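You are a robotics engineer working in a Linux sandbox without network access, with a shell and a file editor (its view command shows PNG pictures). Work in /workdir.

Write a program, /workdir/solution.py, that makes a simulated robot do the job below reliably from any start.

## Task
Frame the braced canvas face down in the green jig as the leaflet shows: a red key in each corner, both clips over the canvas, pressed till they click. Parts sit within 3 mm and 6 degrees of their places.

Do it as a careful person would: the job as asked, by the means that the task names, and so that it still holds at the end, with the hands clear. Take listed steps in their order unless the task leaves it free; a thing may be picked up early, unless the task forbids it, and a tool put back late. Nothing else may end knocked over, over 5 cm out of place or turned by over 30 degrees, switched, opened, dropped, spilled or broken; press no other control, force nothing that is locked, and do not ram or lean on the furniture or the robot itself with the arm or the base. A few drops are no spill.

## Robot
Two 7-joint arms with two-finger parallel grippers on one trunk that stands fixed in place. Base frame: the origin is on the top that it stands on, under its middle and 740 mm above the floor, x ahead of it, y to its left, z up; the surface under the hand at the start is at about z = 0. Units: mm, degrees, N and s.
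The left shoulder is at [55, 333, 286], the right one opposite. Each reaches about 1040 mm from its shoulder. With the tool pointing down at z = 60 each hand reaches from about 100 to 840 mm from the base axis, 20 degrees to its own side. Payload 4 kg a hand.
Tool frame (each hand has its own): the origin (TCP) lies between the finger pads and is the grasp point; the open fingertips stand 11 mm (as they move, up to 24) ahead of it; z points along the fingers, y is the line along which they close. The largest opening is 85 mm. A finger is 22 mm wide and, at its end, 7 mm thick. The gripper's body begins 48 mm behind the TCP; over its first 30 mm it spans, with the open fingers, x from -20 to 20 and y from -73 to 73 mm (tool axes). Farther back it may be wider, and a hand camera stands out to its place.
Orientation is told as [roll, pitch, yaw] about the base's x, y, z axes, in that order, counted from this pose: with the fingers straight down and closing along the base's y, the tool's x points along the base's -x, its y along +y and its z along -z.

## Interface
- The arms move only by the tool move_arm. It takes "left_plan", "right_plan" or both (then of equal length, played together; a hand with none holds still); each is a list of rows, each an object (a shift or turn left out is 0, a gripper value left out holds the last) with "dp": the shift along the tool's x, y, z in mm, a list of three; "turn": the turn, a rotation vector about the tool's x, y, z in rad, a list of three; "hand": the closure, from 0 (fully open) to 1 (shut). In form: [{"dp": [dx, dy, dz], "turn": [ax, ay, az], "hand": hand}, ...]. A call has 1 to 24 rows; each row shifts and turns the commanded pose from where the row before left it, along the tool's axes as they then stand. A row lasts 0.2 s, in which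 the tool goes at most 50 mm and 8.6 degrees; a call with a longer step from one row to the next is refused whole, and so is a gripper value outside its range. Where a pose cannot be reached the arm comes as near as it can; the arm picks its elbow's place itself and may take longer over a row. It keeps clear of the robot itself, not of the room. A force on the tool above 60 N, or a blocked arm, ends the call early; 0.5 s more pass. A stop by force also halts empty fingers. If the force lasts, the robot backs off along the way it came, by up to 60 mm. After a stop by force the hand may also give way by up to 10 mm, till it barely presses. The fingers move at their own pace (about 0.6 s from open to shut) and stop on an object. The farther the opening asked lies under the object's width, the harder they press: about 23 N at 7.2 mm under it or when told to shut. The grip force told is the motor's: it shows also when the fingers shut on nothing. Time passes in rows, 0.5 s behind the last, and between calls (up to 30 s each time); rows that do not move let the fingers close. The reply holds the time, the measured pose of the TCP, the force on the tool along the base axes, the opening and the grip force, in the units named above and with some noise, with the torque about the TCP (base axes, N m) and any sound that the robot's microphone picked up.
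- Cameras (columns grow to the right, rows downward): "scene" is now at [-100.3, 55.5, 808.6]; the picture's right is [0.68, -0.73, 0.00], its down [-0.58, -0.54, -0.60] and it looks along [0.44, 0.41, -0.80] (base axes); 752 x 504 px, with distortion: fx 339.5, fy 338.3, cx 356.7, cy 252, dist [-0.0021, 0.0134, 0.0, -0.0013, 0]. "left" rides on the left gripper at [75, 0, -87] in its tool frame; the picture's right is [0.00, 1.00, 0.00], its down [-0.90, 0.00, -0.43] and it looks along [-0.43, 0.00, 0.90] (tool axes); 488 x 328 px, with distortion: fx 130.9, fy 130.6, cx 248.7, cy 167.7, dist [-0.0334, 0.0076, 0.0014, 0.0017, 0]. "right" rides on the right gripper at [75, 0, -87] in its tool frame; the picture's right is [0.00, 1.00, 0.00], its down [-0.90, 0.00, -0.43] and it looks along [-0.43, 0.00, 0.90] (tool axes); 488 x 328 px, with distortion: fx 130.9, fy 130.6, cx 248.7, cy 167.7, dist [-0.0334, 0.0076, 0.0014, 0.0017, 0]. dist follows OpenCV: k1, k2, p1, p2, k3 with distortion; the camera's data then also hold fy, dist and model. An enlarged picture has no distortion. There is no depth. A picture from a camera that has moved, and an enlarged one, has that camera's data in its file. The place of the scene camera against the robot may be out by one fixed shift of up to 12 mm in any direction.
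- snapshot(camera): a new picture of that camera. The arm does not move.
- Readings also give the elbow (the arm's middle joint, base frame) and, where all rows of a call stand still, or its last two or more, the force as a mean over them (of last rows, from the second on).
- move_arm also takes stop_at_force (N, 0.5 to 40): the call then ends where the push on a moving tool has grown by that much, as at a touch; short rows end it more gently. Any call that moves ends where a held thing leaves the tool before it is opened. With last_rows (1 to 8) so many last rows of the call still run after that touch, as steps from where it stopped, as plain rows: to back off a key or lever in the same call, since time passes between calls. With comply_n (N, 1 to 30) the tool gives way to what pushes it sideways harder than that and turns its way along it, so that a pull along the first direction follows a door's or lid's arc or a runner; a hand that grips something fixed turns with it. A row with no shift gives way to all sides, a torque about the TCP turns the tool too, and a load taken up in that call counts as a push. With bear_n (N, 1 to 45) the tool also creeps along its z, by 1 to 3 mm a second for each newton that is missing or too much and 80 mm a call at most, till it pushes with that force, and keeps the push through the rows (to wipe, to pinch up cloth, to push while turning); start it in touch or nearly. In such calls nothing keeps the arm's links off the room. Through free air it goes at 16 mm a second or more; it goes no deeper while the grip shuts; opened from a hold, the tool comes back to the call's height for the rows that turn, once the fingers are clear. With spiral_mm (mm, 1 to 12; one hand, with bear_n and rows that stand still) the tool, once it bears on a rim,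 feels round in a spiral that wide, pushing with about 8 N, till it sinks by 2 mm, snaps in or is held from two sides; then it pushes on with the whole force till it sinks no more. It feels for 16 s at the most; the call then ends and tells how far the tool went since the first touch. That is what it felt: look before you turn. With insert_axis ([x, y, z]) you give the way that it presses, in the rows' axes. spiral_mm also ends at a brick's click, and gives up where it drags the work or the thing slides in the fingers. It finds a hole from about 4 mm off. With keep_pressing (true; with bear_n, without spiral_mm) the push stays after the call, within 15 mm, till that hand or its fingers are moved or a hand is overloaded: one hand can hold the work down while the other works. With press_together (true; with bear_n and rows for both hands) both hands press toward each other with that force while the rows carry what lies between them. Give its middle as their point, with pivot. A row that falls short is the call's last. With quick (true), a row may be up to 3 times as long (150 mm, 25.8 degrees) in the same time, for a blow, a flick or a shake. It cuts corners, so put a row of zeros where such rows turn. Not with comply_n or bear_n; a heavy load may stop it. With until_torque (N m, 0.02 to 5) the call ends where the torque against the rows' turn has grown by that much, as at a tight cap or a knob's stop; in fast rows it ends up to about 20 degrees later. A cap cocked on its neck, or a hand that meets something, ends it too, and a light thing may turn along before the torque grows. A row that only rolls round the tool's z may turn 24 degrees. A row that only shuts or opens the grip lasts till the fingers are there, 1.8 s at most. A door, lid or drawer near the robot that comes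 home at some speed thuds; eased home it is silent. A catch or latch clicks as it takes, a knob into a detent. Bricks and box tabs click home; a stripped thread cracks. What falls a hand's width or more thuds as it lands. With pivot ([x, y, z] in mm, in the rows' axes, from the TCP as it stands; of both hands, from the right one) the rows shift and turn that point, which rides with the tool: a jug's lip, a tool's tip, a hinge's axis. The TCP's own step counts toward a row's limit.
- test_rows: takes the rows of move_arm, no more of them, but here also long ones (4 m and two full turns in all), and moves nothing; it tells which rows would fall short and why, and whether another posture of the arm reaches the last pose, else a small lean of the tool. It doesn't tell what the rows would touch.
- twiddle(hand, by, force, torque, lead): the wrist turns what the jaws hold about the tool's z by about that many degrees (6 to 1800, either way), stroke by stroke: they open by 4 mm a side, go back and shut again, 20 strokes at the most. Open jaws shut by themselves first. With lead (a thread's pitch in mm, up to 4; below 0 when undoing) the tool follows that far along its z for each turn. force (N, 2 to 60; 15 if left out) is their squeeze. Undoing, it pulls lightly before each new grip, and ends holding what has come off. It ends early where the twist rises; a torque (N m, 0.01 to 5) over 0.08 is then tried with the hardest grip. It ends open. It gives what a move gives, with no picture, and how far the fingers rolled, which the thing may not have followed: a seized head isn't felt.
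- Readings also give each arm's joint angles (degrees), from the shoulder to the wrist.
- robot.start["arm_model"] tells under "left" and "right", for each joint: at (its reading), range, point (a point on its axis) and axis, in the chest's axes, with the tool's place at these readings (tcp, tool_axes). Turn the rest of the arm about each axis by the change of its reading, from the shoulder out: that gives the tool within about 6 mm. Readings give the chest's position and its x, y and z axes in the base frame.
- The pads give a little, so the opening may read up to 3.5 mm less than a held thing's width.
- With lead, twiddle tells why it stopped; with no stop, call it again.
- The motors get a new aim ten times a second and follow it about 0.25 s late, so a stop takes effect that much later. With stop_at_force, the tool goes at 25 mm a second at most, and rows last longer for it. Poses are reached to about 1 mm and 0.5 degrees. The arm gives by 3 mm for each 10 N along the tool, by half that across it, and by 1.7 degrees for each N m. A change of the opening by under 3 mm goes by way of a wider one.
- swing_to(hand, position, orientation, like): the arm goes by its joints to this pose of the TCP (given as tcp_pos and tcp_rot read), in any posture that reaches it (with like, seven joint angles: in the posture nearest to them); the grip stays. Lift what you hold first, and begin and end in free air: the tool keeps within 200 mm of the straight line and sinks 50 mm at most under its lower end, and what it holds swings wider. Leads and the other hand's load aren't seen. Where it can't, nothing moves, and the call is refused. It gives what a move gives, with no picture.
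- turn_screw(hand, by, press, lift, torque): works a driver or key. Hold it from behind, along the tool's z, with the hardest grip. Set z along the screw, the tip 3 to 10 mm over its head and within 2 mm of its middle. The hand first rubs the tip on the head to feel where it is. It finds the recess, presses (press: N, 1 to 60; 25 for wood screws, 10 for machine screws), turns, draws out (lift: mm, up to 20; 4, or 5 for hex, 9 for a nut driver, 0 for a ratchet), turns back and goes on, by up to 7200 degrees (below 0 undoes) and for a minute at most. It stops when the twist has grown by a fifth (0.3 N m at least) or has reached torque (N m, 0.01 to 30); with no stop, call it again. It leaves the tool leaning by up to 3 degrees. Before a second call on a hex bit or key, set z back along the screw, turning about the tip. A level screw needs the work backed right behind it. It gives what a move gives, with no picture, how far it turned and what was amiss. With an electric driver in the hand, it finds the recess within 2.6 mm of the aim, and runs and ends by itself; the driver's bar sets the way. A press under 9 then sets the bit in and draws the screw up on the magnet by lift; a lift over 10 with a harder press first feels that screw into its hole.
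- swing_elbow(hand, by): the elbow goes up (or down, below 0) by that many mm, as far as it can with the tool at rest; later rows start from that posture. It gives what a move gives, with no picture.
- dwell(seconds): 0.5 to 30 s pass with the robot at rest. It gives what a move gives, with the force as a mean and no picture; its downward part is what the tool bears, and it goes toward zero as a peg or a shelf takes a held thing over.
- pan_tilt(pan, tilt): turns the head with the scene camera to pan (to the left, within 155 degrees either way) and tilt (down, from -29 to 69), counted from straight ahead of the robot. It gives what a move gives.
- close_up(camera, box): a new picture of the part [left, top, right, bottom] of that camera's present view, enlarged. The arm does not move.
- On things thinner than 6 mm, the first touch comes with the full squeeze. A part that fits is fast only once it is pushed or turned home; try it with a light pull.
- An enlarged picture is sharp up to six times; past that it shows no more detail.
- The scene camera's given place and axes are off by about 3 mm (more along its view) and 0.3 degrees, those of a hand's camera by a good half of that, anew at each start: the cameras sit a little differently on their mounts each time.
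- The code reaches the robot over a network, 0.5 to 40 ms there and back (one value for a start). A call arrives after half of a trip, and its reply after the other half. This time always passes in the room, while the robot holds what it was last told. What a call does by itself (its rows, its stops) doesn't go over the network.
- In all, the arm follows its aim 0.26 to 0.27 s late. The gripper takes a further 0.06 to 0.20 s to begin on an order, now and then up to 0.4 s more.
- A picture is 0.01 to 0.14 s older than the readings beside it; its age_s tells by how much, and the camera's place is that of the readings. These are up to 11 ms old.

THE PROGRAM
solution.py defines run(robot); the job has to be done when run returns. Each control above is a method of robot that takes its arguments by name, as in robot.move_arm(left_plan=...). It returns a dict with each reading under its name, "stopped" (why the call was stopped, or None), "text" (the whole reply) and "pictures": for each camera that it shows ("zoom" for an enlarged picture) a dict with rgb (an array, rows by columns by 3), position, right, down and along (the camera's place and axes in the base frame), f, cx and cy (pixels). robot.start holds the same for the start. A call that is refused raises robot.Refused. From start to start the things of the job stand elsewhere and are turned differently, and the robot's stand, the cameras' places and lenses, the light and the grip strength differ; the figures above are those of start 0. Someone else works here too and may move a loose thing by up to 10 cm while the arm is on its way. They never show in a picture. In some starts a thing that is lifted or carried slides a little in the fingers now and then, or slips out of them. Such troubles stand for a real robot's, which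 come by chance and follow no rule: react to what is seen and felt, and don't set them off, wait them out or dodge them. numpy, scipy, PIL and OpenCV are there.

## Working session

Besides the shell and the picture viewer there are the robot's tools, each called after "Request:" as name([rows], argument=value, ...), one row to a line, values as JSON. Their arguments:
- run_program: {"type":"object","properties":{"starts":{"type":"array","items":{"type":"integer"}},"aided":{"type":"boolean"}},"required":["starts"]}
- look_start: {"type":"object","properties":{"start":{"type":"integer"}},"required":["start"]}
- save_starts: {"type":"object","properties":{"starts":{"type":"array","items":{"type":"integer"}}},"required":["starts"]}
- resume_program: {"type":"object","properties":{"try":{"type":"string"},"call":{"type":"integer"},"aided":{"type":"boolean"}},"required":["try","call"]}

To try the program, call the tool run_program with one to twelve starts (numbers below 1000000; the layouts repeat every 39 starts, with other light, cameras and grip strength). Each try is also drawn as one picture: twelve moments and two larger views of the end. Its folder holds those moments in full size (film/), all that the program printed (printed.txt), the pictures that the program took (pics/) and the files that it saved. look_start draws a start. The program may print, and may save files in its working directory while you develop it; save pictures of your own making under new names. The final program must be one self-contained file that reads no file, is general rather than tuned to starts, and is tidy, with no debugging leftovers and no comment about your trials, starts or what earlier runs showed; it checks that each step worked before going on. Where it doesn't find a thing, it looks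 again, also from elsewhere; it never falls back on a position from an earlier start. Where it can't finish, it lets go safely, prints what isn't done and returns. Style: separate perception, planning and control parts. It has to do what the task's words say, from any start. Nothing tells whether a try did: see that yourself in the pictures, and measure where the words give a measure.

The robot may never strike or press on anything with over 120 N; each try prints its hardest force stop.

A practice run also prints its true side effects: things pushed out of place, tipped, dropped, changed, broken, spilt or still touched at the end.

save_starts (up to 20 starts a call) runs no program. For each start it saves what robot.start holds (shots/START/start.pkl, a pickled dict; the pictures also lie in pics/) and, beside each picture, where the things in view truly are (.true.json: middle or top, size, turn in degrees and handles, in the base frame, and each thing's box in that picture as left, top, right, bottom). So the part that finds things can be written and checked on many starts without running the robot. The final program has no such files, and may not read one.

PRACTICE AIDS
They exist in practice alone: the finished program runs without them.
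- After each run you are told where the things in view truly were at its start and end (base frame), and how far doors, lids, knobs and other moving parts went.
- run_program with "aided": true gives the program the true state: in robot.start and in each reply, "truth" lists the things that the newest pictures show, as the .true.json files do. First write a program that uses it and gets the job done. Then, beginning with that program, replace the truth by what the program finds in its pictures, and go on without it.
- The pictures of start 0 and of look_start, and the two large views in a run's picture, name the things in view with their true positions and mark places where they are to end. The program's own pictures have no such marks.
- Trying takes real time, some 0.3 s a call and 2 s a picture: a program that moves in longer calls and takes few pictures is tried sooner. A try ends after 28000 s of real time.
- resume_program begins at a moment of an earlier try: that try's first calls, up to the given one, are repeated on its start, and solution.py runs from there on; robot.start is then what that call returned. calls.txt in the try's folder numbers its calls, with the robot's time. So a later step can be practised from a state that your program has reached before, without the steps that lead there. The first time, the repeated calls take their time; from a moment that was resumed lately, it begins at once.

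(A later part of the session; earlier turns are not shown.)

```bash
cd /workdir; cat src/77_mover.py
```

```text
# ======================================================================================
# Control, part 3: getting about, and keeping track of the table
# ======================================================================================

class Mover:
    """Takes one arm at a time where it is wanted, with the other one out of the way."""

    def __init__(self, rig, world):
        self.rig, self.world = rig, world
        self.planner = Planner(world, {arm.side: arm.chain for arm in rig.arms})
        self.resting = set()

    def starts(self):
        return {arm.side: (arm.posture, 1.0 if arm in self.resting else 0.0) for arm in self.rig.arms}

    def travel(self, arm, posture):
        self.resting.discard(arm)
        for tries_left in (2, 1, 0):
            space = Space(self.world, arm.chain, self.rig.other(arm).body(), arm.opening, arm.load)
            route = space.route(arm.posture, posture, self.planner.random, detour=tries_left < 2)
            if route is None:
                raise NoWay(f"the {arm.side} arm finds no free way")
            try:
                return arm.follow(route)
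            except NoWay:
                if not tries_left:
                    raise

    def rest(self, arm):
        if arm not in self.resting:
            self.travel(arm, self.planner.rest(arm.side))
            self.resting.add(arm)

    def go(self, arm, posture):
        self.rest(self.rig.other(arm))
        self.travel(arm, posture)

    def go_to_see(self, points, distance, afresh=False):
        """Brings the handier arm's camera before some points, afresh from another side; gives that arm, if any."""
        def is_new(side, posture):
            arm = self.rig.arm(side)
            return gap_between(arm.pose, arm.chain.tools(posture)[0])[1] > 50 * DEG

        options = []
        for side, (posture, first_cost) in self.starts().items():
            options += [(first_cost + cost, side, lookout)
                        for cost, lookout, _ in self.planner.lookouts(side, points, distance, posture)
                        if not afresh or is_new(side, lookout)][:2]
        for _, side, posture in sorted(options, key=lambda option: option[0]):
            try:
                self.go(self.rig.arm(side), posture)
                return self.rig.arm(side)
            except NoWay:
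                continue
        return None


class Search:
    """One search of the table, till no part of some kinds is missing."""

    def __init__(self, world, kinds, points, fallen):
        self.world, self.kinds, self.points, self.fallen = world, kinds, points, fallen
        self.unseen = points
        self.views = []
        self.doubts = []        # (kind, pose) that a look from elsewhere has to settle
        self.settled = []

    def sweep(self, camera):
        """Looks at what the camera can see of the rest; tells whether the search is over."""
        world = self.world
        views, seen = camera.scan(self.unseen)
        self.unseen = self.unseen[~seen]
        self.views += views
        for kind in filter(world.missing, SHAPES if views else ()):
            looks = 0
            for shape, pose in candidates(world, kind, self.views, self.points, self.fallen and kind in self.kinds):
                if world.missing(kind) and looks < 6:
                    looks += self.identify(camera, kind, shape, pose)
        return not any(map(world.missing, self.kinds))

    def identify(self, camera, kind, shape, pose):
        """Adds a candidate to the world if a closer look bears it out; tells whether that look was in vain."""
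        def among(known):
            offsets = [np.abs(place_of(pose) - place_of(old)) for name, old in known if name == kind]
            return any(norm(offset[:2]) < 12 and offset[2] < 4 for offset in offsets)

        world = self.world
        others = world.things(near=place_of(pose), within=shape.radius + 40)
        first = world.has_room(shape, pose) and not among(self.settled) and suggested(shape, pose, self.views, others)
        if not first:
            return False
        pose, close = world.settled(shape, first.pose) if pose[2, 3] else first.pose, []
        fit = None if shape.small else recognise([shape], pose, self.views, others)
        if fit is None and not (camera.name == "scene" and among(self.doubts)):
            close = camera.look_at(shape, pose, 10)
            fit = recognise(LIES[kind] if self.fallen else [shape], pose, close, others)
            fit = fit if fit and has_colour(fit, close) else None
        if fit and world.has_room(fit.shape, fit.pose) and not world.has_twin(kind, fit.pose):
            world.parts.append(Part(kind, fit.shape, fit.pose))
            return False
        if close and shape.small and (camera.name != "scene" or not suggested(shape, pose, close, others)):
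            self.settled.append((kind, pose))
        elif not among(self.doubts) and (close or not shape.small):
            self.doubts.append((kind, pose))
        return bool(close)

    def spots(self):
        """Crowds of points for a hand's camera to look at: what is in doubt and what is unseen, in turn."""
        for turn in itertools.count():
            self.doubts = [(kind, pose) for kind, pose in self.doubts
                           if self.world.missing(kind) and self.world.has_room(SHAPES[kind], pose)]
            if self.doubts and (turn % 2 == 0 or not len(self.unseen)):
                kind, pose = self.doubts.pop(0)
                details = apply(pose, [point for point, _ in SHAPES[kind].details])
                self.unseen = np.vstack([self.unseen, self.points[cdist(self.points, details).min(1) < 60]])
                yield details
            elif not len(self.unseen):
                return
            else:
                crowd = self.unseen[self.world.thickest(self.unseen, 130)]
                yield crowd
                left = cdist(self.unseen, crowd).min(1) == 0
                if left.sum() > 0.8 * len(crowd):
                    self.unseen = self.unseen[~left]


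class Watcher:
    """Finds and measures things, and keeps the world up to date."""

    def __init__(self, rig, world, mover):
        self.rig, self.world, self.mover = rig, world, mover
        self.head = HeadCamera(rig, world)
        self.cameras = {arm: HandCamera(rig, world, arm) for arm in rig.arms}

    def survey_room(self):
        """Finds the jig, the leaflet and the borders of the table before any arm moves."""
        world, view = self.world, self.head.zoom()
        for pan in (0, 35, -35, None):
            guess = guess_jig(view)
            jig = find_jig(guess, self.head.look([(place_of(guess), JIG.radius)]))
            if jig is not None:
                break
            if pan is None:
                raise Trouble("the jig is not in sight")
            view = self.head.turn(pan, 55)
        self.head.correction = rigid(-jig[2, 3] * UP)
        world.jig, view.pose = levelled(jig, 0), self.head.pose()
        world.leaflet = find_leaflet(world.jig, view)
        if world.leaflet is None:
            view = self.head.face(apply(world.jig, (0, 200, 0)))
            world.leaflet = find_leaflet(world.jig, view)
        if world.leaflet is None:
            raise Trouble("the leaflet is not in sight, so the arms cannot keep clear of it")
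        view.occluders += world.leaflet_solids()
        for name, heading, nearest, farthest, along in BORDERS:
            distance = find_border(world.jig, [view], heading, nearest, farthest, along)
            if distance is None:
                other = self.head.face(apply(world.jig @ flat(0, 0, 0, heading), (nearest, 0, 0)))
                distance = find_border(world.jig, [view, other], heading, nearest, farthest, along) or nearest
            setattr(world, name, distance if name == "back" else -distance)

    def calibrate(self, arm):
        """Finds how a hand's camera sits on its mount by looking at the jig from three sides."""
        world, camera = self.world, self.cameras[arm]
        points = [apply(world.jig, np.multiply(point, (0.6, 0.6, 1))) for point, _ in JIG.details]
        point = min(points, key=lambda point: abs(norm(point[:2] - arm.chain.shoulder[:2]) - 470))
        others = [solid for part in world.parts for solid in part.solids()]
        views, yaws, pose = [], [], world.jig
        for _ in range(3):
            lookouts = [(posture, yaw) for _, posture, yaw in self.mover.planner.lookouts(arm.side, point, 205, arm.posture)
                        if all(abs(wrap(yaw - used)) > 80 * DEG for used in yaws)]
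            if not lookouts:
                break
            self.mover.go(arm, lookouts[0][0])
            yaws.append(lookouts[0][1])
            if not views:
                pose = locate(JIG, pose, [camera.zoom(camera.size / 2, 1.6)], 28, 3 * DEG, others).pose
            views += camera.look_at(JIG, pose)
        correction, fit = fit_mount(JIG, pose, views, others)
        if len(yaws) < 2 or fit.score < GOOD_FIT:
            raise Trouble(f"the {arm.side} hand's camera does not make out the jig")
        camera.correction = camera.correction @ correction
        if not any(camera.calibrated for camera in self.cameras.values()):
            change = fit.pose @ inverse(world.jig)
            world.move_all(change)
            self.head.correction = change @ self.head.correction
        camera.calibrated = True

    def search(self, kinds, points, fallen=True, by_head=True):
        """Looks over these points of the table, from the head and then from the hands; tells whether that did."""
        world = self.world
        bare = np.all([body.distance(points + 5 * UP) > 5 for body in self.mover.planner.fixtures()], 0)
        search = Search(world, kinds, points[bare], fallen)
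        if any(map(search.sweep, self.cameras_at_hand())):
            return True
        if by_head and len(search.unseen):
            self.head.face(search.unseen[world.thickest(search.unseen, 500)].mean(0))
            if search.sweep(self.head):
                return True
            for arm in self.rig.arms:
                self.mover.rest(arm)
            outside = search.unseen
            for _ in range(3):
                if search.sweep(self.head):
                    return True
                outlook = self.head.outlook()
                outside = outside[~outlook.contains(outlook.project(outside), 4)]
                if len(outside) < 6:
                    break
                self.head.face(outside[world.thickest(outside, 500)].mean(0))
        self.calibrate_one()
        for spot in itertools.islice(search.spots(), 8 if by_head else 20):
            arm = self.mover.go_to_see(spot, 320)
            if arm and search.sweep(self.cameras[arm]):
                return True
        return False

    def calibrate_one(self):
        """The first hand's camera to be calibrated also tells where the jig is exactly."""
        def awkwardness(arm):
            return abs(norm(self.world.jig[:2, 3] - arm.chain.shoulder[:2]) - 430)
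        if not any(camera.calibrated for camera in self.cameras.values()):
            self.calibrate(min(self.rig.arms, key=awkwardness))

    def cameras_at_hand(self):
        return [camera for arm, camera in self.cameras.items() if camera.calibrated and arm.pose[2, 3] < 300]

    def cameras_on(self, points):
        """Cameras that look at some points from one place after another."""
        yield from self.cameras_at_hand()
        for distance in (190, 260):
            arm = self.mover.go_to_see(points, distance, afresh=True)
            yield from [self.cameras[arm]] if arm else []
        for arm in self.rig.arms:
            self.mover.rest(arm)
        self.head.face(points.mean(0))
        yield self.head

    def find(self, kind, near=None):
        """Searches about the spot where a part was lost, then the whole table, its places, and all from near by."""
        points = self.world.table_points()
        found = (near is not None and self.search([kind], points[norm(points[:, :2] - near[:2]) < 260])
                 or self.search([kind], points) or self.find_in_place(kind)
                 or self.search([kind], points, by_head=False))
        for part, place in itertools.product(self.world.loose(kind), self.world.open_places(kind)):
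            if self.world.in_place(part, place):
                part.place = place
        return found

    def find_in_place(self, kind):
        """Looks whether missing parts have fallen right into their places."""
        for place in self.world.open_places(kind):
            part = Part(kind, SHAPES[kind], self.world.seat(kind, place), place)
            if self.world.missing(kind) and self.inspect(part):
                self.world.parts.append(replace(part, place=None))
        return not self.world.missing(kind)

    def measure(self, camera, part):
        """Measures a part from where a camera is; tells whether it shows the part."""
        reach = 16.0 if part.rough else 6.0
        others = self.world.things(part, place_of(part.pose), part.shape.radius + 40)
        shapes = sorted(LIES[part.kind], key=lambda shape: shape is not part.shape)
        views = camera.look_at(part.shape, part.pose, reach - 6, middle=True)
        fit = recognise(shapes if part.place is None else shapes[:1], part.pose, views, others, reach, whole=False)
        if fit:
            part.shape, part.pose, part.rough = fit.shape, fit.pose, False
        return fit is not None

    def shows(self, camera, part):
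        """Whether a camera shows a part that was fitted."""
        if part.kind == "key":
            return shows_key(part.pose, camera.look_at(part.shape, part.pose))
        return self.measure(camera, part)

    def inspect(self, part):
        """Whether a part that was fitted is to be seen there, if need be from elsewhere."""
        details = apply(part.pose, [point for point, _ in part.shape.details])
        return any(self.shows(camera, part) for camera in self.cameras_on(details))

    def measure_load(self, arm):
        """Measures the part in the fingers, if it is in sight; tells whether nothing speaks against its pose."""
        load, shape = arm.load, arm.load.part.shape
        views = self.cameras[arm].look_at(shape, arm.pose @ load.in_tool, middle=True)
        if not Fit.judged(shape, arm.pose @ load.in_tool, views).detail_scores:
            return True
        fit = fit_in_hand(load, arm.pose, views)
        plain = min([fit.score] + fit.detail_scores) > FAIR_FIT
        if plain:
            load.in_tool = inverse(arm.pose) @ fit.pose
        return plain

    def measure_frame(self, arm, corners=QUADRANTS):
        """Measures the mouldings in the jig at some corners; gives the pictures."""
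        world, camera = self.world, self.cameras[arm]
        spots = [(apply(world.jig, (sx * (FRAME_HALF[0] - 20), sy * (FRAME_HALF[1] - 20), FRAME_TOP)), 40) for sx, sy in corners]
        views = camera.look(spots)
        held = arm.load.part.shape.solids_at(arm.pose @ arm.load.in_tool) if arm.load else []
        for part in world.fitted("long moulding", "short moulding"):
            fit = refine(part.shape, part.pose, views, world.things(part) + held, slack=(1.0, 1.0, 0.002))
            if fit.score > GOOD_FIT and fit.detail_scores:
                part.pose = fit.pose
        return views
```

```bash
cd /workdir; cat src/80_job.py; cat tools/debug.py
```

```text
# ======================================================================================
# Control, part 4: taking parts and putting them down
# ======================================================================================

class Hands:
    """What an arm does with a part once it hovers over the part or over where the part is to go."""

    def __init__(self, world):
        self.world = world

    def approach(self, arm, part, tool, beyond=0.0):
        """Comes down to a tool pose at a part; tells whether the fingers met something."""
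        arm.line(shifted(tool, 35 * UP), rest=0)
        touched = arm.line(shifted(tool, -beyond * UP), step=5, touch=6, rest=2)
        part.rough = True
        return touched

    def pick(self, arm, part, grasp, goal):
        if self.approach(arm, part, part.pose @ grasp.tool):
            raise Trouble(f"the fingers came down on something at a {part.kind}")
        width = arm.grip()
        if not -4 < width - grasp.width < 2:
            arm.open_to(grasp.opening)
            raise Trouble(f"the fingers closed to {width:.0f} mm at a {part.kind}")
        self.world.parts.remove(part)
        arm.load = Load(part, grasp, held_pose(part, grasp, arm.pose), goal)
        arm.rise(lift_from(part.pose))

    def drag(self, arm, part, touch, goal):
        """Draws a part over the table under the closed fingertips."""
        if not self.approach(arm, part, part.pose @ touch.tool, beyond=7):
            raise Trouble(f"the fingers found no {part.kind} to draw free")
        arm.line(shifted(arm.aim, place_of(goal.pose) - place_of(part.pose)), step=5, bear_n=4)
        part.pose, arm.aim = goal.pose, arm.pose
        arm.rise(lift_from(part.pose) - 5)

    def poise(self, arm, pose):
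        """Brings the held part exactly to a pose in free air; tells whether the way there was free."""
        if arm.line(arm.tool_for(shifted(pose, 3 * UP)), step=5, touch=8):
            return False
        arm.trim(arm.tool_for(pose))
        return True

    def lower(self, arm, pose, touch, beyond=14.0):
        """Lowers the held part toward a pose and beyond, till it bears; gives how far above the pose it stays."""
        arm.line(arm.tool_for(shifted(pose, -beyond * UP)), step=1.6, touch=touch, rest=2)
        return (arm.pose @ arm.load.in_tool)[2, 3] - pose[2, 3]

    def let_go(self, arm, pose, place=None):
        part = arm.load.part
        arm.open_to(arm.opening + RELEASE_PLAY)
        part.pose, part.place, part.rough = pose, place, place is None
        self.world.parts.append(part)
        arm.load = None

    def set_down(self, arm, pose):
        if not arm.line(arm.tool_for(shifted(pose, 12 * UP)), step=5, touch=5):
            self.lower(arm, pose, 6, pose[2, 3] + 14)
        self.let_go(arm, pose)
        arm.rise(lift_from(pose))

    def insert(self, arm, seat):
        """Sets the held part into its place; tells whether it went in."""
        ways = {"long moulding": self.insert_long, "short moulding": self.insert_short, "key": self.insert_key,
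                "canvas": self.insert_canvas, "clip": self.insert_clip}
        return ways[arm.load.part.kind](arm, seat)

    def insert_long(self, arm, seat):
        seat = seat @ flat(0, -0.3)
        return self.poise(arm, shifted(seat, (BLOCK_HEIGHT + 2) * UP)) and self.lower(arm, seat, 14) < 3

    def insert_short(self, arm, seat):
        """Comes in from outside just over the jig's blocks, so that the mitres find each other."""
        seat = seat @ flat(0, -0.3)
        over = shifted(seat, (BLOCK_HEIGHT + 2.5) * UP)
        outside = over @ flat(0, -5)
        if not self.poise(arm, shifted(outside, 9 * UP)) or self.lower(arm, outside, 6, 0) > 3:
            return False
        arm.trim(arm.tool_for(over))
        return self.lower(arm, seat, 14) < 3

    def insert_key(self, arm, seat):
        """Takes a key into its pockets till the fingertips meet the frame."""
        tips = apply(arm.tool_for(seat), gripper_skin(round(arm.opening)))[:, 2].min()
        end = shifted(seat, (FRAME_TOP - tips) * UP)
        return self.poise(arm, shifted(seat, (POCKET_DEPTH + 1.5) * UP)) and self.lower(arm, end, 10, 5) < 1.8

    def insert_canvas(self, arm, seat):
        """If the canvas catches on the frame, the hand feels around for the opening."""
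        depth = MOULDING_HEIGHT - LIP_HEIGHT
        if not self.poise(arm, shifted(seat, (depth + 1.5) * UP)):
            return False
        return self.lower(arm, seat, 7) < 3 or self.feel_in(arm, seat, 8) < 3

    def insert_clip(self, arm, seat):
        arm.heard_click = False
        if not self.poise(arm, shifted(seat, (PIN_HEIGHT + 1.5) * UP)):
            return False
        return self.lower(arm, seat, 12) < 2 or arm.heard_click

    def feel_in(self, arm, seat, force):
        """Bears down on the held part and feels round till it sinks; gives how far above its place it stays."""
        arm.spiral(force, 4)
        return (arm.pose @ arm.load.in_tool)[2, 3] - seat[2, 3]

    def press(self, arm, point, force):
        """Presses down on a point with the closed fingertips; gives how far above it they stay."""
        tool = shifted(pads_over(rigid(turn=turn_of(arm.aim)), 0, 0, 0.5), point)
        arm.line(shifted(arm.aim, max(tool[2, 3] + 16 - arm.aim[2, 3], 0) * UP))
        arm.grip()
        arm.line(shifted(tool, 13 * UP), rest=0)
        arm.line(shifted(tool, -(force / 3 + 2) * UP), step=2.5, touch=force, rest=2)
        return arm.pose[2, 3] - tool[2, 3]

    def press_home(self, arm, part):
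        """Presses a key down flush, or a clip till it clicks; gives by how much it still stands proud."""
        top, proud = apply(part.pose, GRIPS[part.shape].top * UP), 0.0
        for force in {"key": (8, 25, 38), "clip": (25, 38)}.get(part.kind, ()):
            if part.kind == "clip" and arm.heard_click:
                return 0.0
            proud = self.press(arm, top, force)
            if proud < PROUD:
                break
        return proud


# ======================================================================================
# The job
# ======================================================================================

PROUD = 2.0         # how far over its place a key or clip may stay
MOST_PARTS = 20     # counting those that have to be fitted again
MOST_STEPS = 50     # for one part
MOST_SETBACKS = 14


class Job:
    def __init__(self, robot):
        self.rig, self.world = Rig(robot), World()
        self.mover = Mover(self.rig, self.world)
        self.planner = self.mover.planner
        self.watcher = Watcher(self.rig, self.world, self.mover)
        self.hands = Hands(self.world)
        self.lost = None            # the kind of a part that is to be sought, and the spot where it was last
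        self.in_doubt = False       # whether the mouldings may have been pushed about

    def work(self):
        self.watcher.survey_room()
        self.persist(self.take_stock)
        for _ in range(MOST_PARTS):
            self.persist(self.advance)
            if not self.world.next_kind():
                self.persist(self.review)
            if not self.world.next_kind():
                return

    def persist(self, step):
        """Repeats a step till it tells that it is done, making good what goes wrong on the way."""
        setbacks = 0
        for _ in range(MOST_STEPS):
            try:
                self.recover()
                if step():
                    return
            except Trouble as trouble:
                setbacks += 1
                if setbacks > MOST_SETBACKS or isinstance(trouble, Hopeless):
                    raise
                print(f"Setback: {trouble}")
        raise Trouble("the work makes no headway")

    def recover(self):
        """Takes note of a part that has slipped out, and lifts the hands clear of the things."""
        for arm in self.rig.arms:
            if arm.load and not arm.holds():
                self.lost, arm.load = (arm.load.part.kind, place_of(arm.pose)), None
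            if arm.pose[2, 3] < HOVER:
                arm.aim = arm.pose
                arm.rise(HOVER + 25 - arm.pose[2, 3])

    def take_stock(self):
        self.watcher.search(PLACES, self.world.table_points(), fallen=False)
        self.watcher.calibrate_one()
        return True

    def advance(self):
        """Does the next thing toward fitting one more part; tells whether that is done."""
        kind = self.world.next_kind()
        holder = next((arm for arm in self.rig.arms if arm.load), None)
        if holder:
            return self.deliver(holder)
        if self.lost:
            lost, self.lost = self.lost, None
            self.watcher.find(*lost)
        elif self.in_doubt and not self.world.fitted("key"):
            self.review()
        elif kind and self.world.loose(kind):
            self.fetch(kind)
        elif kind and not self.watcher.find(kind) and not self.world.loose(kind):
            raise Hopeless(f"a {kind} is nowhere to be seen")
        return kind is None

    def forget(self, part):
        self.world.parts.remove(part)
        self.lost = part.kind, place_of(part.pose)

    def choose(self, kind):
        """The next transfer. Parts that have gone astray come first, as they may be in the way."""
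        parts = self.world.loose(kind)
        for group in [[part] for part in parts if part.astray] + [[part for part in parts if not part.astray]]:
            transfer = group and self.planner.transfer(group, self.mover.starts())
            if transfer:
                return transfer
        raise Hopeless(f"no {kind} can be brought to its place")

    def fetch(self, kind):
        """Takes up a part, unless a look from above it calls for a new plan."""
        transfer = self.choose(kind)
        arm, part, grasp = self.rig.arm(transfer.side), transfer.part, transfer.grasp
        camera, shape, planned = self.watcher.cameras[arm], part.shape, part.pose
        if not camera.calibrated:
            self.watcher.calibrate(arm)
            return
        part.wear += 0.3
        self.mover.go(arm, transfer.posture)
        arm.open_to(grasp.opening)
        for other in self.world.parts:
            if other is not part and other.rough:
                if finger_room(planned @ grasp.tool, grasp.opening, other.solids()) < 15:
                    self.watcher.measure(camera, other)
        if not self.watcher.measure(camera, part):
            self.forget(part)
            raise Trouble(f"a {kind} is not where it was seen")
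        distance, angle = gap_between(planned, part.pose)
        if part.shape is shape and distance < 20 and angle < 12 * DEG:
            if self.planner.fingers_fit(part, part.pose, grasp.tool, grasp.opening):
                (self.hands.pick if grasp.width else self.hands.drag)(arm, part, grasp, transfer.goal)

    def deliver(self, arm):
        """Brings the held part to its place or to a free spot; tells whether it is in its place."""
        load, part = arm.load, arm.load.part
        choice = self.planner.delivery(arm.side, load, arm.posture)
        if choice is None:
            raise Hopeless(f"there is nowhere to put the {part.kind}")
        load.goal, posture = choice
        try:
            self.mover.go(arm, posture)
        except NoWay:
            load.goal = None
            raise
        known = self.watcher.measure_load(arm)
        if load.goal.place is None:
            self.hands.set_down(arm, load.goal.pose)
            if part.pose[2, 3] > 0:     # it was turned up, and has fallen the rest of the way
                self.forget(part)
            return False
        if not known and part.wear < 1:     # after some tries, touch has to tell
            load.tries = 0
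            raise Trouble(f"the {part.kind} does not sit in the fingers as it should")
        self.fit_in(arm, part, load.goal)
        return True

    def seat_for(self, arm, kind, goal):
        """The place of the held part, after a fresh look at the mouldings that it goes onto."""
        if kind in ("key", "clip"):
            x, y, _ = place_of(PLACES[kind][goal.place])
            self.watcher.measure_frame(arm, [(sx, sy) for sx, sy in QUADRANTS if sx * x >= -1 and sy * y > 0])
        seat = self.world.seat(kind, goal.place)
        return seat @ flat(0, 0, 0, np.pi * round(yaw_of(inverse(seat) @ goal.pose) / np.pi))

    def fit_in(self, arm, part, goal):
        hover, seat = arm.aim, self.seat_for(arm, part.kind, goal)
        arm.load.tries -= 1
        if not self.hands.insert(arm, seat):
            self.in_doubt = True
            arm.rise(hover[2, 3] - arm.aim[2, 3])
            raise Trouble(f"a {part.kind} did not go into its place")
        self.in_doubt = False
        self.hands.let_go(arm, seat, goal.place)
        proud = self.hands.press_home(arm, part)
        arm.rise(hover[2, 3] - arm.aim[2, 3])
        if proud >= PROUD:
            part.pose, part.place, part.rough = shifted(seat, proud * UP), None, True
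            raise Trouble(f"a {part.kind} stands {proud:.0f} mm proud of its place")
        self.check(part)
        if part.kind == "key" and not self.world.open_places("key"):
            self.mover.go_to_see(place_of(self.world.jig), 230)
            for camera in self.watcher.cameras_at_hand():
                self.watcher.measure_frame(camera.arm)

    def check(self, part):
        """Looks at a part that was fitted. If it is not in its place, it counts as lost or loose again."""
        if not self.watcher.inspect(part):
            self.forget(part)
            raise Trouble(f"a {part.kind} is not in its place")
        if not self.world.in_place(part, part.place):
            part.place = None
            raise Trouble(f"a {part.kind} sits too far off its place")

    def review(self):
        """Looks over all that was fitted, but for mouldings that keys hold together."""
        self.mover.go_to_see(place_of(self.world.jig), 280)
        kinds = ("key", "canvas", "clip") if self.world.fitted("key") else PLACES
        for part in self.world.fitted(*kinds):
            self.check(part)
        self.in_doubt = False
        return True

    def wind_up(self):
        """Puts down what is still held, takes the hands clear, and tells what is not done."""
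        for arm in self.rig.arms if self.world.back else ():
            try:
                self.recover()
                if arm.load:
                    arm.load.tries, arm.load.goal = 0, None
                    self.deliver(arm)
                self.mover.rest(arm)
            except Trouble as trouble:
                print(f"The {arm.side} arm stays where it is: {trouble}")
        left = [f"{len(self.world.open_places(kind))} x {kind}" for kind in PLACES if self.world.open_places(kind)]
        print(f"Not fitted: {', '.join(left)}" if left else "The frame is finished.")


def run(robot):
    job = Job(robot)
    try:
        job.work()
    except Trouble as trouble:
        print(f"Giving up: {trouble}")
    job.wind_up()

# ---------------- development wrapper (never part of the final program) ----------------
import sys, pickle, time as _time, traceback
np.set_printoptions(suppress=True,precision=1,linewidth=200)
LOG=[]; _T0=_time.time(); _JOB=[None]
_OUT=open('trace.txt','w')
_print=print
_N=[0]
_NAME={s:k+('' if i==0 else str(i)) for k,l in LIES.items() for i,s in enumerate(l)}
def _p(*a):
    t='[%4.0f|%3d]'%(_JOB[0].rig.reading['time'],_N[0])
    _print(t,*a,file=_OUT,flush=True)
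    if a[0].startswith(('END','Trace','Not','Giving','The ','REFUSED')): _print(t,*[str(x)[-700:] for x in a])
print=_p
def _xy(P): return '(%.1f %.1f %.1f|%.1f%s)'%(P[0,3],P[1,3],P[2,3],yaw_of(P)/DEG,' t%.0f'%(np.arccos(P[2,2])/DEG) if P[2,2]<0.9999 else '')
def _d(P): return '(%.1f %.1f %.1f|%.1f %.1f %.1f)'%(*P[:3,3],*(turn_of(P)/DEG))
def _wrap(cls,name,after=None,before=None):
    f=getattr(cls,name) if cls else globals()[name]
    def g(*a,**k):
        s=before(*a,**k) if before else None
        r=f(*a,**k)
        if after: after(r,s,*a,**k)
        return r
    if cls: setattr(cls,name,g)
    else: globals()[name]=g
_call0=Rig.call
def _call(rig,control,**k):
    try: r=_call0(rig,control,**k)
    except NoWay as e:
        _p('REFUSED',str(e)); _p('  from',[a.posture/DEG for a in rig.arms],{n:np.array(v) for n,v in k.items() if 'plan' not in n}); raise
    _N[0]+=1
    if r.get('stopped') and 'as much as was asked' not in r['stopped']: _p('STOPPED',control,r['stopped'][:110],[place_of(a.pose) for a in rig.arms if a.pose[2,3]<500])
    if 'spiral_mm' in k: _p('  spiral',r['text'][:300].replace('\n',' | '))
    m=re.search(r'heard:.*',r.get('text',''))
    if m: _p('   ',m.group(0))
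    return r
Rig.call=_call
def _zoom(v,s,cam,*a,**k):
    occ=[('B',o.centres,np.array(o.radii)) if isinstance(o,Balls) else ('S',o.corners,o.planes) for o in v.occluders]
    arm=getattr(cam,'arm',None); v.idx=len(LOG)
    LOG.append(dict(png=cv2.imencode('.png',v.rgb)[1],f=v.focal,c=v.centre,pose=v.pose,occ=occ,cam=cam.name,n=_N[0],tool=arm.pose if arm else None,
        parts=[(_NAME[p.shape],p.pose,p.place) for p in cam.world.parts],jig=cam.world.jig,leaflet=cam.world.leaflet,b=(cam.world.left,cam.world.back,cam.world.front),load=(_NAME[arm.load.part.shape],arm.load.in_tool) if arm and arm.load else None))
_wrap(Camera,'zoom',_zoom)
def _ix(views): return [v.idx for v in views] if len(views)<5 else '%d..%d'%(views[0].idx,views[-1].idx)
_wrap(Watcher,'survey_room',lambda r,s,w:_p('room',_xy(w.world.jig),'leaf',_xy(w.world.leaflet),w.world.left,w.world.back,w.world.front,'dz %.1f'%w.head.correction[2,3]))
_wrap(None,'fit_mount',lambda r,s,sh,P,views,o:_p('mount',_d(r[0]),'score %.2f'%r[1].score,'jig',_xy(r[1].pose),_ix(views)))
_fits=[]
_wrap(None,'locate',lambda r,s,*a,**k:_fits.append(r))
def _sc(f): return '%.2f:'%f.score+' '.join('%.2f'%d for d in f.detail_scores)
def _rec(r,s,shapes,pose,views,*a,**k):
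    if views:
        f=max(_fits,key=lambda f:f.score+0.03*(f.shape is shapes[0]))
        _p('  rec',_NAME[f.shape],'OK' if r else 'NO',_xy(f.pose),'d',_xy(inverse(pose)@f.pose),_sc(f),'alt '+' '.join('%.2f'%g.score for g in _fits if g is not f) if len(_fits)>1 else '',_ix(views))
_wrap(None,'recognise',_rec,lambda *a,**k:_fits.clear())
_wrap(None,'shows_key',lambda r,s,P,views:_p('  key seen',r,_ix(views)))
_wrap(None,'fit_in_hand',lambda r,s,load,tool,views:_p('  inhand',_NAME[load.part.shape],_sc(r),_d(rigid(apply(inverse(tool),place_of(r.pose))-place_of(load.in_tool),turn_of(inverse(tool)@r.pose@inverse(load.in_tool)))),_ix(views)))
_wrap(Planner,'transfer',lambda r,s,pl,parts,st:_p('PLAN',_NAME[parts[0].shape],r and '%s %s -> %s %s lean %.0f gc %.1f open %.0f cost %.1f'%(r.side,_xy(r.part.pose),r.goal.place,_xy(r.goal.pose),np.degrees(np.arcsin(r.grasp.tool[2,0])),r.grasp.cost,r.grasp.opening,r.cost),'%.1fs'%(_time.process_time()-s)),lambda *a:_time.process_time())
_wrap(Arm,'grip',lambda r,s,arm:arm.opening>3 and _p('  grip %.1f F %.0f'%(r,arm.read('grasp_force')),'err',place_of(arm.pose)-place_of(arm.aim)))
def _low(r,s,job,arm,pose,*a,**k): _p('  lower left %.1f'%r,'part-seat',_d(inverse(pose)@arm.pose@arm.load.in_tool),'F',np.array(arm.read('contact_force')))
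_wrap(Hands,'lower',_low); _wrap(Hands,'feel_in',_low)
_wrap(Hands,'poise',lambda r,s,*a:r or _p('  poise touched'))
_wrap(Hands,'drag',lambda r,s,h,arm,part,t,g:_p('  dragged to',_xy(g.pose)))
_wrap(Hands,'press',lambda r,s,job,arm,*a:_p('  press %.1f'%r,'F',np.array(arm.read('contact_force'))))
def _frame(r,s,w,*a,**k): _p('  frame',' '.join(_xy(inverse(w.world.nominal(p.kind,p.place))@p.pose) for p in w.world.fitted('long moulding','short moulding')),_ix(r))
_wrap(Watcher,'measure_frame',_frame)
_wrap(Job,'check',lambda r,s,job,part:_p('FITTED',part.kind,part.place,_xy(inverse(job.world.nominal(part.kind,part.place))@part.pose),len(LOG)-1))
_wrap(Watcher,'search',lambda r,s,w,*a,**k:_p('FOUND',r,len(w.world.parts),'cpu %.0f'%(_time.process_time()-s)),lambda *a,**k:_time.process_time())
_wrap(Mover,'go_to_see',lambda r,s,m,pt,d,**k:_p('see',np.atleast_2d(pt).mean(0),len(pt),r and r.side,len(LOG)))
_wrap(Space,'route',lambda r,s,*a,**k:(r is None or len(r)>2 or _time.process_time()-s>2) and _p('  route',r and len(r),'%.1fs'%(_time.process_time()-s)),lambda *a,**k:_time.process_time())
class _Stop(Exception): pass
_STOP=globals().get('STOP_AFTER'); _LIMIT=globals().get('LIMIT',1500)
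_Job=Job
class Job(_Job):
    def __init__(self,robot): _JOB[0]=self; super().__init__(robot)
    def advance(self):
        if _STOP and _STOP in ('survey',self.world.next_kind()) or self.rig.reading['time']>_LIMIT: raise _Stop()
        return super().advance()
if 'HOOK' in globals(): exec(HOOK)
_run=run
def run(robot):
    try: _run(robot)
    except _Stop: pass
    except Exception: _p('Trace',traceback.format_exc())
    job=_JOB[0]
    _p('END real %.0f cpu %.0f pics %d'%(_time.time()-_T0,_time.process_time(),len(LOG)),'fitted',len(job.world.fitted(*PLACES)))
    pickle.dump(dict(log=LOG,final=[(_NAME[p.shape],p.pose,p.place) for p in job.world.parts],jig=job.world.jig),open('log.pkl','wb'))
```

```bash
cd /workdir; for s in 43 45 49 54 57; do echo "== $s"; grep -n -B4 -A7 "Setback" runs/020_start$s/trace.txt | cut -c1-190 | grep -v "  rec .* NO" | head -48; done
```

```text
== 43
62-[ 187|128] STOPPED swing_to stopped (left hand): the held thing left the tool; the commanded pose is now the measured one [array([137.3, 125.6, 108.9])]
63:[ 187|128] Setback: stopped (left hand): the held thing left the tool; the commanded pose is now the measured one
--
99-[ 282|189] FITTED short moulding 1 (-0.1 -0.3 0.0|-0.1) 112
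100-[ 282|189] PLAN key left (565.8 477.3 0.0|-41.7) -> 1 (483.9 233.5 18.5|-90.0) lean 0 gc 0.0 open 40 cost 1.5 2.4s
101-[ 293|193]   rec key OK (619.6 455.8 0.0|15.1) d (-0.2 0.1 0.0|-0.1) 0.78:0.78 alt 0.46 0.20 [113]
102-[ 293|194]   rec key OK (565.6 477.3 0.0|-41.2) d (-0.1 -0.1 0.0|0.5) 0.84:0.84 alt 0.48 0.14 [114]
103:[ 300|198] Setback: the fingers closed to 0 mm at a key
104-[ 302|199] PLAN key left (565.6 477.3 0.0|-41.2) -> 1 (483.9 233.5 18.5|-90.0) lean 0 gc 0.0 open 40 cost 0.5 2.5s
106:[ 305|201] Setback: a key is not where it was seen
107-[ 305|205]   rec key OK (544.3 543.0 0.0|-39.5) d (0.3 -0.3 0.0|3.4) 0.83:0.83 alt 0.38 0.22 [119]
108-[ 305|205] FOUND True 11 cpu 2
109-[ 305|205] PLAN key left (544.3 543.0 0.0|-39.5) -> 1 (483.9 233.5 18.5|-90.0) lean 0 gc 0.0 open 40 cost 0.3 2.5s
110-[ 312|207]   rec key OK (544.0 543.1 0.0|-37.7) d (-0.3 -0.1 0.0|1.8) 0.86:0.86 alt 0.48 0.16 [120]
111-[ 317|210]   grip 21.9 F 25 err [-0.2 -0.2  0.3]
112-[ 321|213]   inhand key 0.79:0.79 (0.2 0.2 0.3|0.1 -0.0 -0.0) [121]
113-[ 321|214]   frame (0.2 -0.9 0.0|0.1) (0.8 -0.1 0.0|-0.1) (0.1 -0.9 0.0|-0.1) (-0.1 -0.3 0.0|-0.1) [122]
--
118-[ 336|225] PLAN key left (473.5 725.8 0.0|36.2) -> 2 (368.5 348.8 18.5|-0.0) lean 0 gc 0.0 open 40 cost 0.9 1.8s
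119-[ 343|228]   rec key OK (474.0 726.2 0.0|36.2) d (0.6 0.0 0.0|-0.0) 0.84:0.84 alt 0.47 0.18 [124]
120-[ 349|231]   grip 22.0 F 26 err [0.6 0.2 0.4]
121-[ 354|233] STOPPED swing_to stopped (left hand): the held thing left the tool; the commanded pose is now the measured one [array([369.4, 349.5, 108.2])]
122:[ 354|233] Setback: stopped (left hand): the held thing left the tool; the commanded pose is now the measured one
123-[ 354|238]   rec key OK (441.5 431.2 0.0|0.5) d (-0.8 -0.1 0.0|2.1) 0.75:0.75 alt 0.31 0.25 [129]
124-[ 354|238] FOUND True 11 cpu 2
125-[ 354|238] PLAN key left (441.5 431.2 0.0|0.5) -> 2 (368.5 348.8 18.5|-0.0) lean 0 gc 0.0 open 40 cost 0.2 1.3s
126-[ 360|241]   rec key OK (441.8 431.6 0.0|0.4) d (0.3 0.3 0.0|-0.1) 0.83:0.83 alt 0.49 0.18 [130]
127-[ 366|244]   grip 22.0 F 26 err [-0.  -0.3  0.1]
128-[ 369|247]   inhand key 0.85:0.85 (0.5 0.1 0.2|-0.0 0.1 0.1) [131]
129-[ 369|248]   frame (0.2 -0.9 0.0|0.1) (0.0 -0.5 0.0|-0.1) (-0.1 -0.9 0.0|-0.1) (-0.1 -0.3 0.0|-0.1) [132]
--
156-[ 461|307] PLAN canvas left (125.6 -141.2 0.0|-39.0) -> 0 (350.6 215.5 18.5|45.0) lean 0 gc 0.0 open 36 cost 2.2 0.9s
157-[ 477|316]   rec canvas OK (124.9 -140.7 -0.1|-39.1) d (-0.8 -0.1 -0.1|-0.0) 0.94:0.91 0.89 0.92 0.92  146..150
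158-[ 483|319]   grip 17.9 F 26 err [-0.1  0.1  0.3]
159-[ 488|321] STOPPED swing_to stopped (left hand): the held thing left the tool; the commanded pose is now the measured one [array([343.2, 137.6, 101.8])]
160:[ 488|321] Setback: stopped (left hand): the held thing left the tool; the commanded pose is now the measured one
161-[ 490|327]   rec canvas OK (203.8 -89.5 -0.7|-24.4) d (0.0 -0.0 -0.7|-0.0) 0.87:0.83 0.82 0.76 0.86  [151, 152, 153, 155]
162-[ 490|327] FOUND True 11 cpu 3
163-[ 490|327] PLAN canvas left (203.8 -89.5 0.0|-24.4) -> 0 (350.6 215.5 18.5|45.0) lean 0 gc 0.0 open 36 cost 0.6 1.3s
164-[ 497|334]   rec canvas OK (202.6 -89.2 -0.2|-24.4) d (-1.3 -0.3 -0.2|-0.0) 0.94:0.92 0.91 0.91 0.91  156..160
165-[ 504|337]   grip 18.0 F 26 err [ 0.1 -0.1 -0.3]
166-[ 508|342]   inhand canvas 0.74:0.70 0.68 (1.6 0.3 0.6|0.1 -0.3 0.1) [161, 162, 163]
167-[ 516|346]   lower left -0.5 part-seat (-0.1 -0.1 -0.5|0.2 -0.2 -0.1) F [-0.2 -0.4 -0.1]
--
170-[ 518|353] PLAN clip left (710.9 396.0 0.0|-94.9) -> 1 (406.5 159.8 34.0|45.1) lean 0 gc 0.0 open 34 cost 1.7 1.2s
171-[ 526|356]   rec clip OK (710.7 395.9 0.0|-95.5) d (0.1 -0.2 0.0|-0.6) 0.71:0.71 alt 0.45 0.37 0.52 [169]
172-[ 532|359]   grip 15.7 F 26 err [-0.5  0.2  0. ]
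173-[ 540|361] STOPPED swing_to stopped (left hand): the held thing left the tool; the commanded pose is now the measured one [array([569. , 217.6, 110.2])]
== 45
23-[ 117| 63]   rec long moulding OK (327.3 349.2 10.4|90.2) d (-0.2 -0.4 -1.6|0.2) 0.93:0.75 0.76  [39, 40, 41]
24-[ 117| 63] FITTED long moulding 1 (-0.2 -0.4 0.0|0.2) 41
25-[ 117| 63] PLAN long moulding left (274.5 672.4 0.0|-15.9) -> 0 (163.9 349.2 12.0|-89.9) lean 36 gc 4.5 open 52 cost 7.4 4.9s
26-[ 128| 67]   rec long moulding OK (275.4 672.9 -2.4|-15.9) d (0.7 0.7 -2.4|0.1) 0.94:0.80  [42, 43]
27:[ 132| 69] Setback: the fingers came down on something at a long moulding
28-[ 134| 70] PLAN long moulding left (275.4 672.9 0.0|-15.9) -> 0 (163.9 349.2 12.0|-89.9) lean 36 gc 4.5 open 52 cost 7.2 4.5s
30:[ 139| 73] Setback: a long moulding is not where it was seen
== 49
83-[ 365|218]   key seen True [92]
84-[ 365|218] FITTED key 2 (0.6 -0.3 0.0|179.9) 92
85-[ 365|218] PLAN key right (289.4 158.3 0.0|26.3) -> None (363.6 215.0 0.0|-0.2) lean 12 gc 7.3 open 40 cost 9.0 13.0s
86-[ 390|221]   rec key OK (288.6 158.8 0.0|26.1) d (-0.5 0.8 0.0|-0.2) 0.87:0.87 alt 0.50 0.20 [93]
87:[ 397|225] Setback: the fingers closed to 0 mm at a key
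88-[ 399|226] PLAN key right (288.6 158.8 0.0|26.1) -> None (363.6 215.0 0.0|-0.2) lean 12 gc 7.3 open 40 cost 8.0 13.4s
89-[ 413|228]   rec key OK (284.4 160.3 0.0|32.9) d (-3.1 3.2 0.0|6.8) 0.88:0.88 alt 0.47 0.10 [94]
90-[ 418|231]   grip 21.3 F 26 err [-0.7  0.1  1.1]
91-[ 419|232] STOPPED move_arm stopped in row 3 (right hand): the held thing left the tool; the commanded pose is now the measured one [array([279.8, 165. ,  50.5])]
92:[ 419|232] Setback: stopped in row 3 (right hand): the held thing left the tool; the commanded pose is now the measured one
93-[ 421|238]   rec key OK (293.1 166.1 0.0|6.8) d (0.1 0.0 0.0|-5.4) 0.88:0.88 alt 0.41 0.18 [99]
94-[ 421|238] FOUND True 11 cpu 2
95-[ 421|238] PLAN key right (293.1 166.1 0.0|6.8) -> 3 (212.6 -107.9 18.5|-45.2) lean 0 gc 0.0 open 40 cost 1.2 0.7s
96-[ 427|241]   rec key OK (293.2 165.9 0.0|6.6) d (0.0 -0.1 0.0|-0.2) 0.86:0.86 alt 0.49 0.19 [100]
97-[ 432|244]   grip 22.0 F 26 err [-1.   0.8 -0.2]
98-[ 434|250]   rec key OK (292.5 165.0 0.0|6.7) d (0.2 -0.1 0.0|-3.8) 0.86:0.86 alt 0.45 0.20 [105]
99-[ 434|250] FOUND True 11 cpu 2
100-[ 434|250] PLAN key right (292.5 165.0 0.0|6.7) -> 3 (212.6 -107.9 18.5|-45.2) lean 0 gc 0.0 open 40 cost 1.0 0.7s
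101-[ 438|251] STOPPED swing_to stopped (right hand): the held thing left the tool; the commanded pose is now the measured one [array([293.3, 165.9, 104.3])]
102:[ 438|251] Setback: stopped (right hand): the held thing left the tool; the commanded pose is now the measured one
103-[ 438|251] PLAN key right (292.5 165.0 0.0|6.7) -> 3 (212.6 -107.9 18.5|-45.2) lean 0 gc 0.0 open 40 cost 1.3 0.7s
104-[ 440|254]   rec key OK (292.6 165.3 0.0|6.6) d (0.1 0.3 0.0|-0.1) 0.86:0.86 alt 0.45 0.18 [106]
105-[ 446|257]   grip 21.9 F 26 err [-0.3 -0.2  0.2]
106-[ 451|260]   inhand key 0.88:0.88 (0.1 -0.2 0.2|-0.1 -0.0 0.0) [107]
107-[ 451|261]   frame (0.6 -0.3 0.0|-0.1) (-0.5 -0.3 0.0|0.0) (0.6 -0.2 0.0|-0.1) (-0.6 -0.9 0.0|-0.0) [108]
108-[ 456|264]   lower left -0.2 part-seat (0.1 -0.3 -0.2|0.0 0.1 0.2) F [0.1 0.4 1.5]
109-[ 462|269]   press 0.3 F [-0.6 -0.4  2.4]
== 54
22-[ 101| 53] FOUND True 11 cpu 65
23-[ 101| 53] PLAN long moulding left (299.3 578.4 0.0|0.6) -> 1 (376.4 299.4 12.0|90.0) lean 0 gc 0.0 open 52 cost 1.3 0.8s
24-[ 119| 56]   rec long moulding OK (194.0 514.1 -0.9|-4.1) d (-0.2 -0.3 -0.9|0.0) 0.91:0.84  [43]
25-[ 119| 59]   rec long moulding OK (299.5 579.5 -0.6|0.1) d (0.2 1.1 -0.6|-0.5) 0.95:0.82 0.77  [44, 45, 46]
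26:[ 128| 63] Setback: the fingers closed to 0 mm at a long moulding
27-[ 129| 64] PLAN long moulding left (299.5 579.5 0.0|0.1) -> 1 (376.4 299.4 12.0|90.0) lean 0 gc 0.0 open 52 cost 1.3 0.7s
29:[ 131| 68] Setback: a long moulding is not where it was seen
== 57
```

```bash
cd /workdir; cat tools/dev.py | head -70; cat /tmp/ed.py; tail -3 /tmp/stress0.txt; grep -c . /tmp/stress0.txt; grep -E "FAIL|NOROUTE" /tmp/stress0.txt | head
```

```text
import glob, pickle, json, time, sys
for f in sorted(glob.glob('/workdir/src/*.py')):
    exec(compile(open(f).read(), f, 'exec'))
np.set_printoptions(suppress=True,precision=2,linewidth=200)
def overlay(view, items, sc=2, gain=1.0):
    im=np.clip(view.rgb[:,:,::-1]*gain,0,255).astype(np.uint8)
    im=cv2.resize(im,None,fx=sc,fy=sc,interpolation=cv2.INTER_CUBIC)
    for shape,pose in items:
        e=EdgePoints(shape,pose,view,spacing=5)
        for p in e.pixels: cv2.circle(im,tuple(np.round((p+0.5)*sc-0.5).astype(int).tolist()),0 if sc<2 else 1,(255,255,0),-1)
    return im
def sheet(ims,cols,name='view/a.png'):
    h=max(i.shape[0] for i in ims); w=max(i.shape[1] for i in ims)
    ims=[cv2.copyMakeBorder(i,0,h-i.shape[0],0,w-i.shape[1],cv2.BORDER_CONSTANT) for i in ims]
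    while len(ims)%cols: ims.append(ims[0]*0)
    cv2.imwrite('/workdir/'+name,np.vstack([np.hstack(ims[i:i+cols]) for i in range(0,len(ims),cols)]))
def tool_of(e):
    T=np.eye(4); T[:3,:3]=e['R']; T[:3,3]=e['p']; return T
KIND={'long frame moulding':'long moulding','short frame moulding':'short moulding','butterfly key':'key','braced canvas':'canvas','canvas clip':'clip'}
def truth_pose(t):
    k=KIND[t['name']]; P=flat(t['centre'][0],t['centre'][1],0,t['yaw']*DEG)
    return P@flat(0,{'long moulding':-3.5,'short moulding':-3.5,'clip':-11.5}.get(k,0))
def truths(layout):
    out=[]
    for f in sorted(glob.glob('/workdir/shots/%d/pics/*.true.json'%layout)):
        for t in json.load(open(f))['things']:
            if t['name'] in KIND:
                P=truth_pose(t)
                if not any(k==KIND[t['name']] and norm(P[:3,3]-Q[:3,3])<5 for k,Q in out): out.append((KIND[t['name']],P))
    return out
def tiles(start):
    d=pickle.load(open('/workdir/runs/014_start%d/tiles.pkl'%start,'rb'))
    vs=[View(dict(rgb=e['rgb'],f=e['f'][0],fy=e['f'][1],cx=e['c'][0]+.5,cy=e['c'][1]+.5),e['pose'],[Balls(*e['occ'])]) for e in d['log']]
    return d,vs
def true_world(k):
    s=pickle.load(open('/workdir/shots/%d/start.pkl'%k,'rb')); JJ=pickle.load(open('/workdir/tools/jigs.pkl','rb'))
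    w=World(); w.jig=JJ[k]; w.left,w.back,w.front=-600,445,-375
    x,y=w.jig[:2,3]; yaw=round(yaw_of(w.jig)/DEG/45)*45; w.jig=flat(round((x-45)/50)*50+45,round(y/50)*50,0,-np.pi/2) if yaw==-90 else flat(347,217,0,yaw*DEG)
    C={a:Chain(s['arm_model'][a],s['chest position']) for a in ('left','right')}
    q={a:np.radians(s[a+'_joint angles']) for a in C}
    p=s['pictures']['scene']; v=View(p,camera_pose(p),[Balls.joined([C[a].body(q[a]) for a in C])])
    w.leaflet=find_leaflet(w.jig,v)
    w.parts=[Part(kk,SHAPES[kk],P) for kk,P in truths(k)+([('key',flat(60.1,405.2,0,47*DEG))] if k==3 else [])]
    return w,C,q
def load_log(run):
    return pickle.load(open(glob.glob('/workdir/runs/%s/log.pkl'%run)[0],'rb'))
def view_of(e):
    occ=[Balls(a,b) if t=='B' else Solid(a,b) for t,a,b in e['occ']]
    return View(dict(rgb=cv2.imdecode(e['png'],1),f=e['f'][0],fy=e['f'][1],cx=e['c'][0]+.5,cy=e['c'][1]+.5),e['pose'],occ)
def bright(rgb):
    g=200/max(np.percentile(rgb,97),1); return np.clip(rgb[:,:,::-1]*max(g,1),0,255).astype(np.uint8).copy()
NAMED={k+('' if i==0 else str(i)):s for k,l in LIES.items() for i,s in enumerate(l)}
NAME={s:k for k,s in NAMED.items()}
def world_of(e):
    w=World(); w.jig,w.leaflet=e['jig'],e['leaflet']; w.left,w.back,w.front=e.get('b',(-600,445,-375))
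    w.parts=[Part(k.rstrip('123'),NAMED[k],P,pl) for k,P,pl in e['parts']]
    return w
def sub(f,a,b):
    f='/workdir/'+f
    s=open(f).read(); assert s.count(a)==1,(f,s.count(a),a); open(f,'w').write(s.replace(a,b))
def between(f,a,b,new):
    f='/workdir/'+f
    s=open(f).read(); i=s.index(a); j=s.index(b,i+1) if b else len(s); open(f,'w').write(s[:i]+new+s[j:])
96 | [295. 400.] | 17s
97 | [295. 300.] | 19s
98 | [245. 350.] | 30s
99
```

```bash
cd /workdir; pkill -f stress.py; timeout 100 python3 tools/show.py 2 1.5 020_start44:78,106,107,105; ls view/a.png; cat tools/show.py
```

```text
view/a.png
# show.py cols scale run:idx,idx[,a-b] ... [o]   (o = overlay the world as it was known right after)
exec(open('/workdir/tools/dev.py').read())
cols=int(sys.argv[1]); sc=float(sys.argv[2]); ims=[]; ov='o' in sys.argv
for a in sys.argv[3:]:
    if a=='o': continue
    run,ix=a.split(':'); L=load_log(run)['log']
    for t in ix.split(','):
        for i in range(int(t.split('-')[0]),int(t.split('-')[-1])+1):
            e=L[i]; v=view_of(e); im=bright(v.rgb)
            if ov:
                items=[(NAMED[k],P) for k,P,_ in e['parts']]+([(NAMED[e['load'][0]],e['tool']@e['load'][1])] if e['load'] else [])
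                for sh,P in items+([(JIG,e['jig'])] if e['jig'] is not None else []):
                    for p in EdgePoints(sh,P,v,spacing=6).pixels: cv2.circle(im,tuple(np.round(p).astype(int).tolist()),1,(255,255,0),-1)
            im=cv2.resize(im,(int(488*sc),int(328*sc)),interpolation=cv2.INTER_AREA)
            cv2.putText(im,'%s:%d %s'%(run[-7:],i,e['cam']),(3,14),0,0.45,(0,255,255),1); ims.append(im)
sheet(ims,cols)
```

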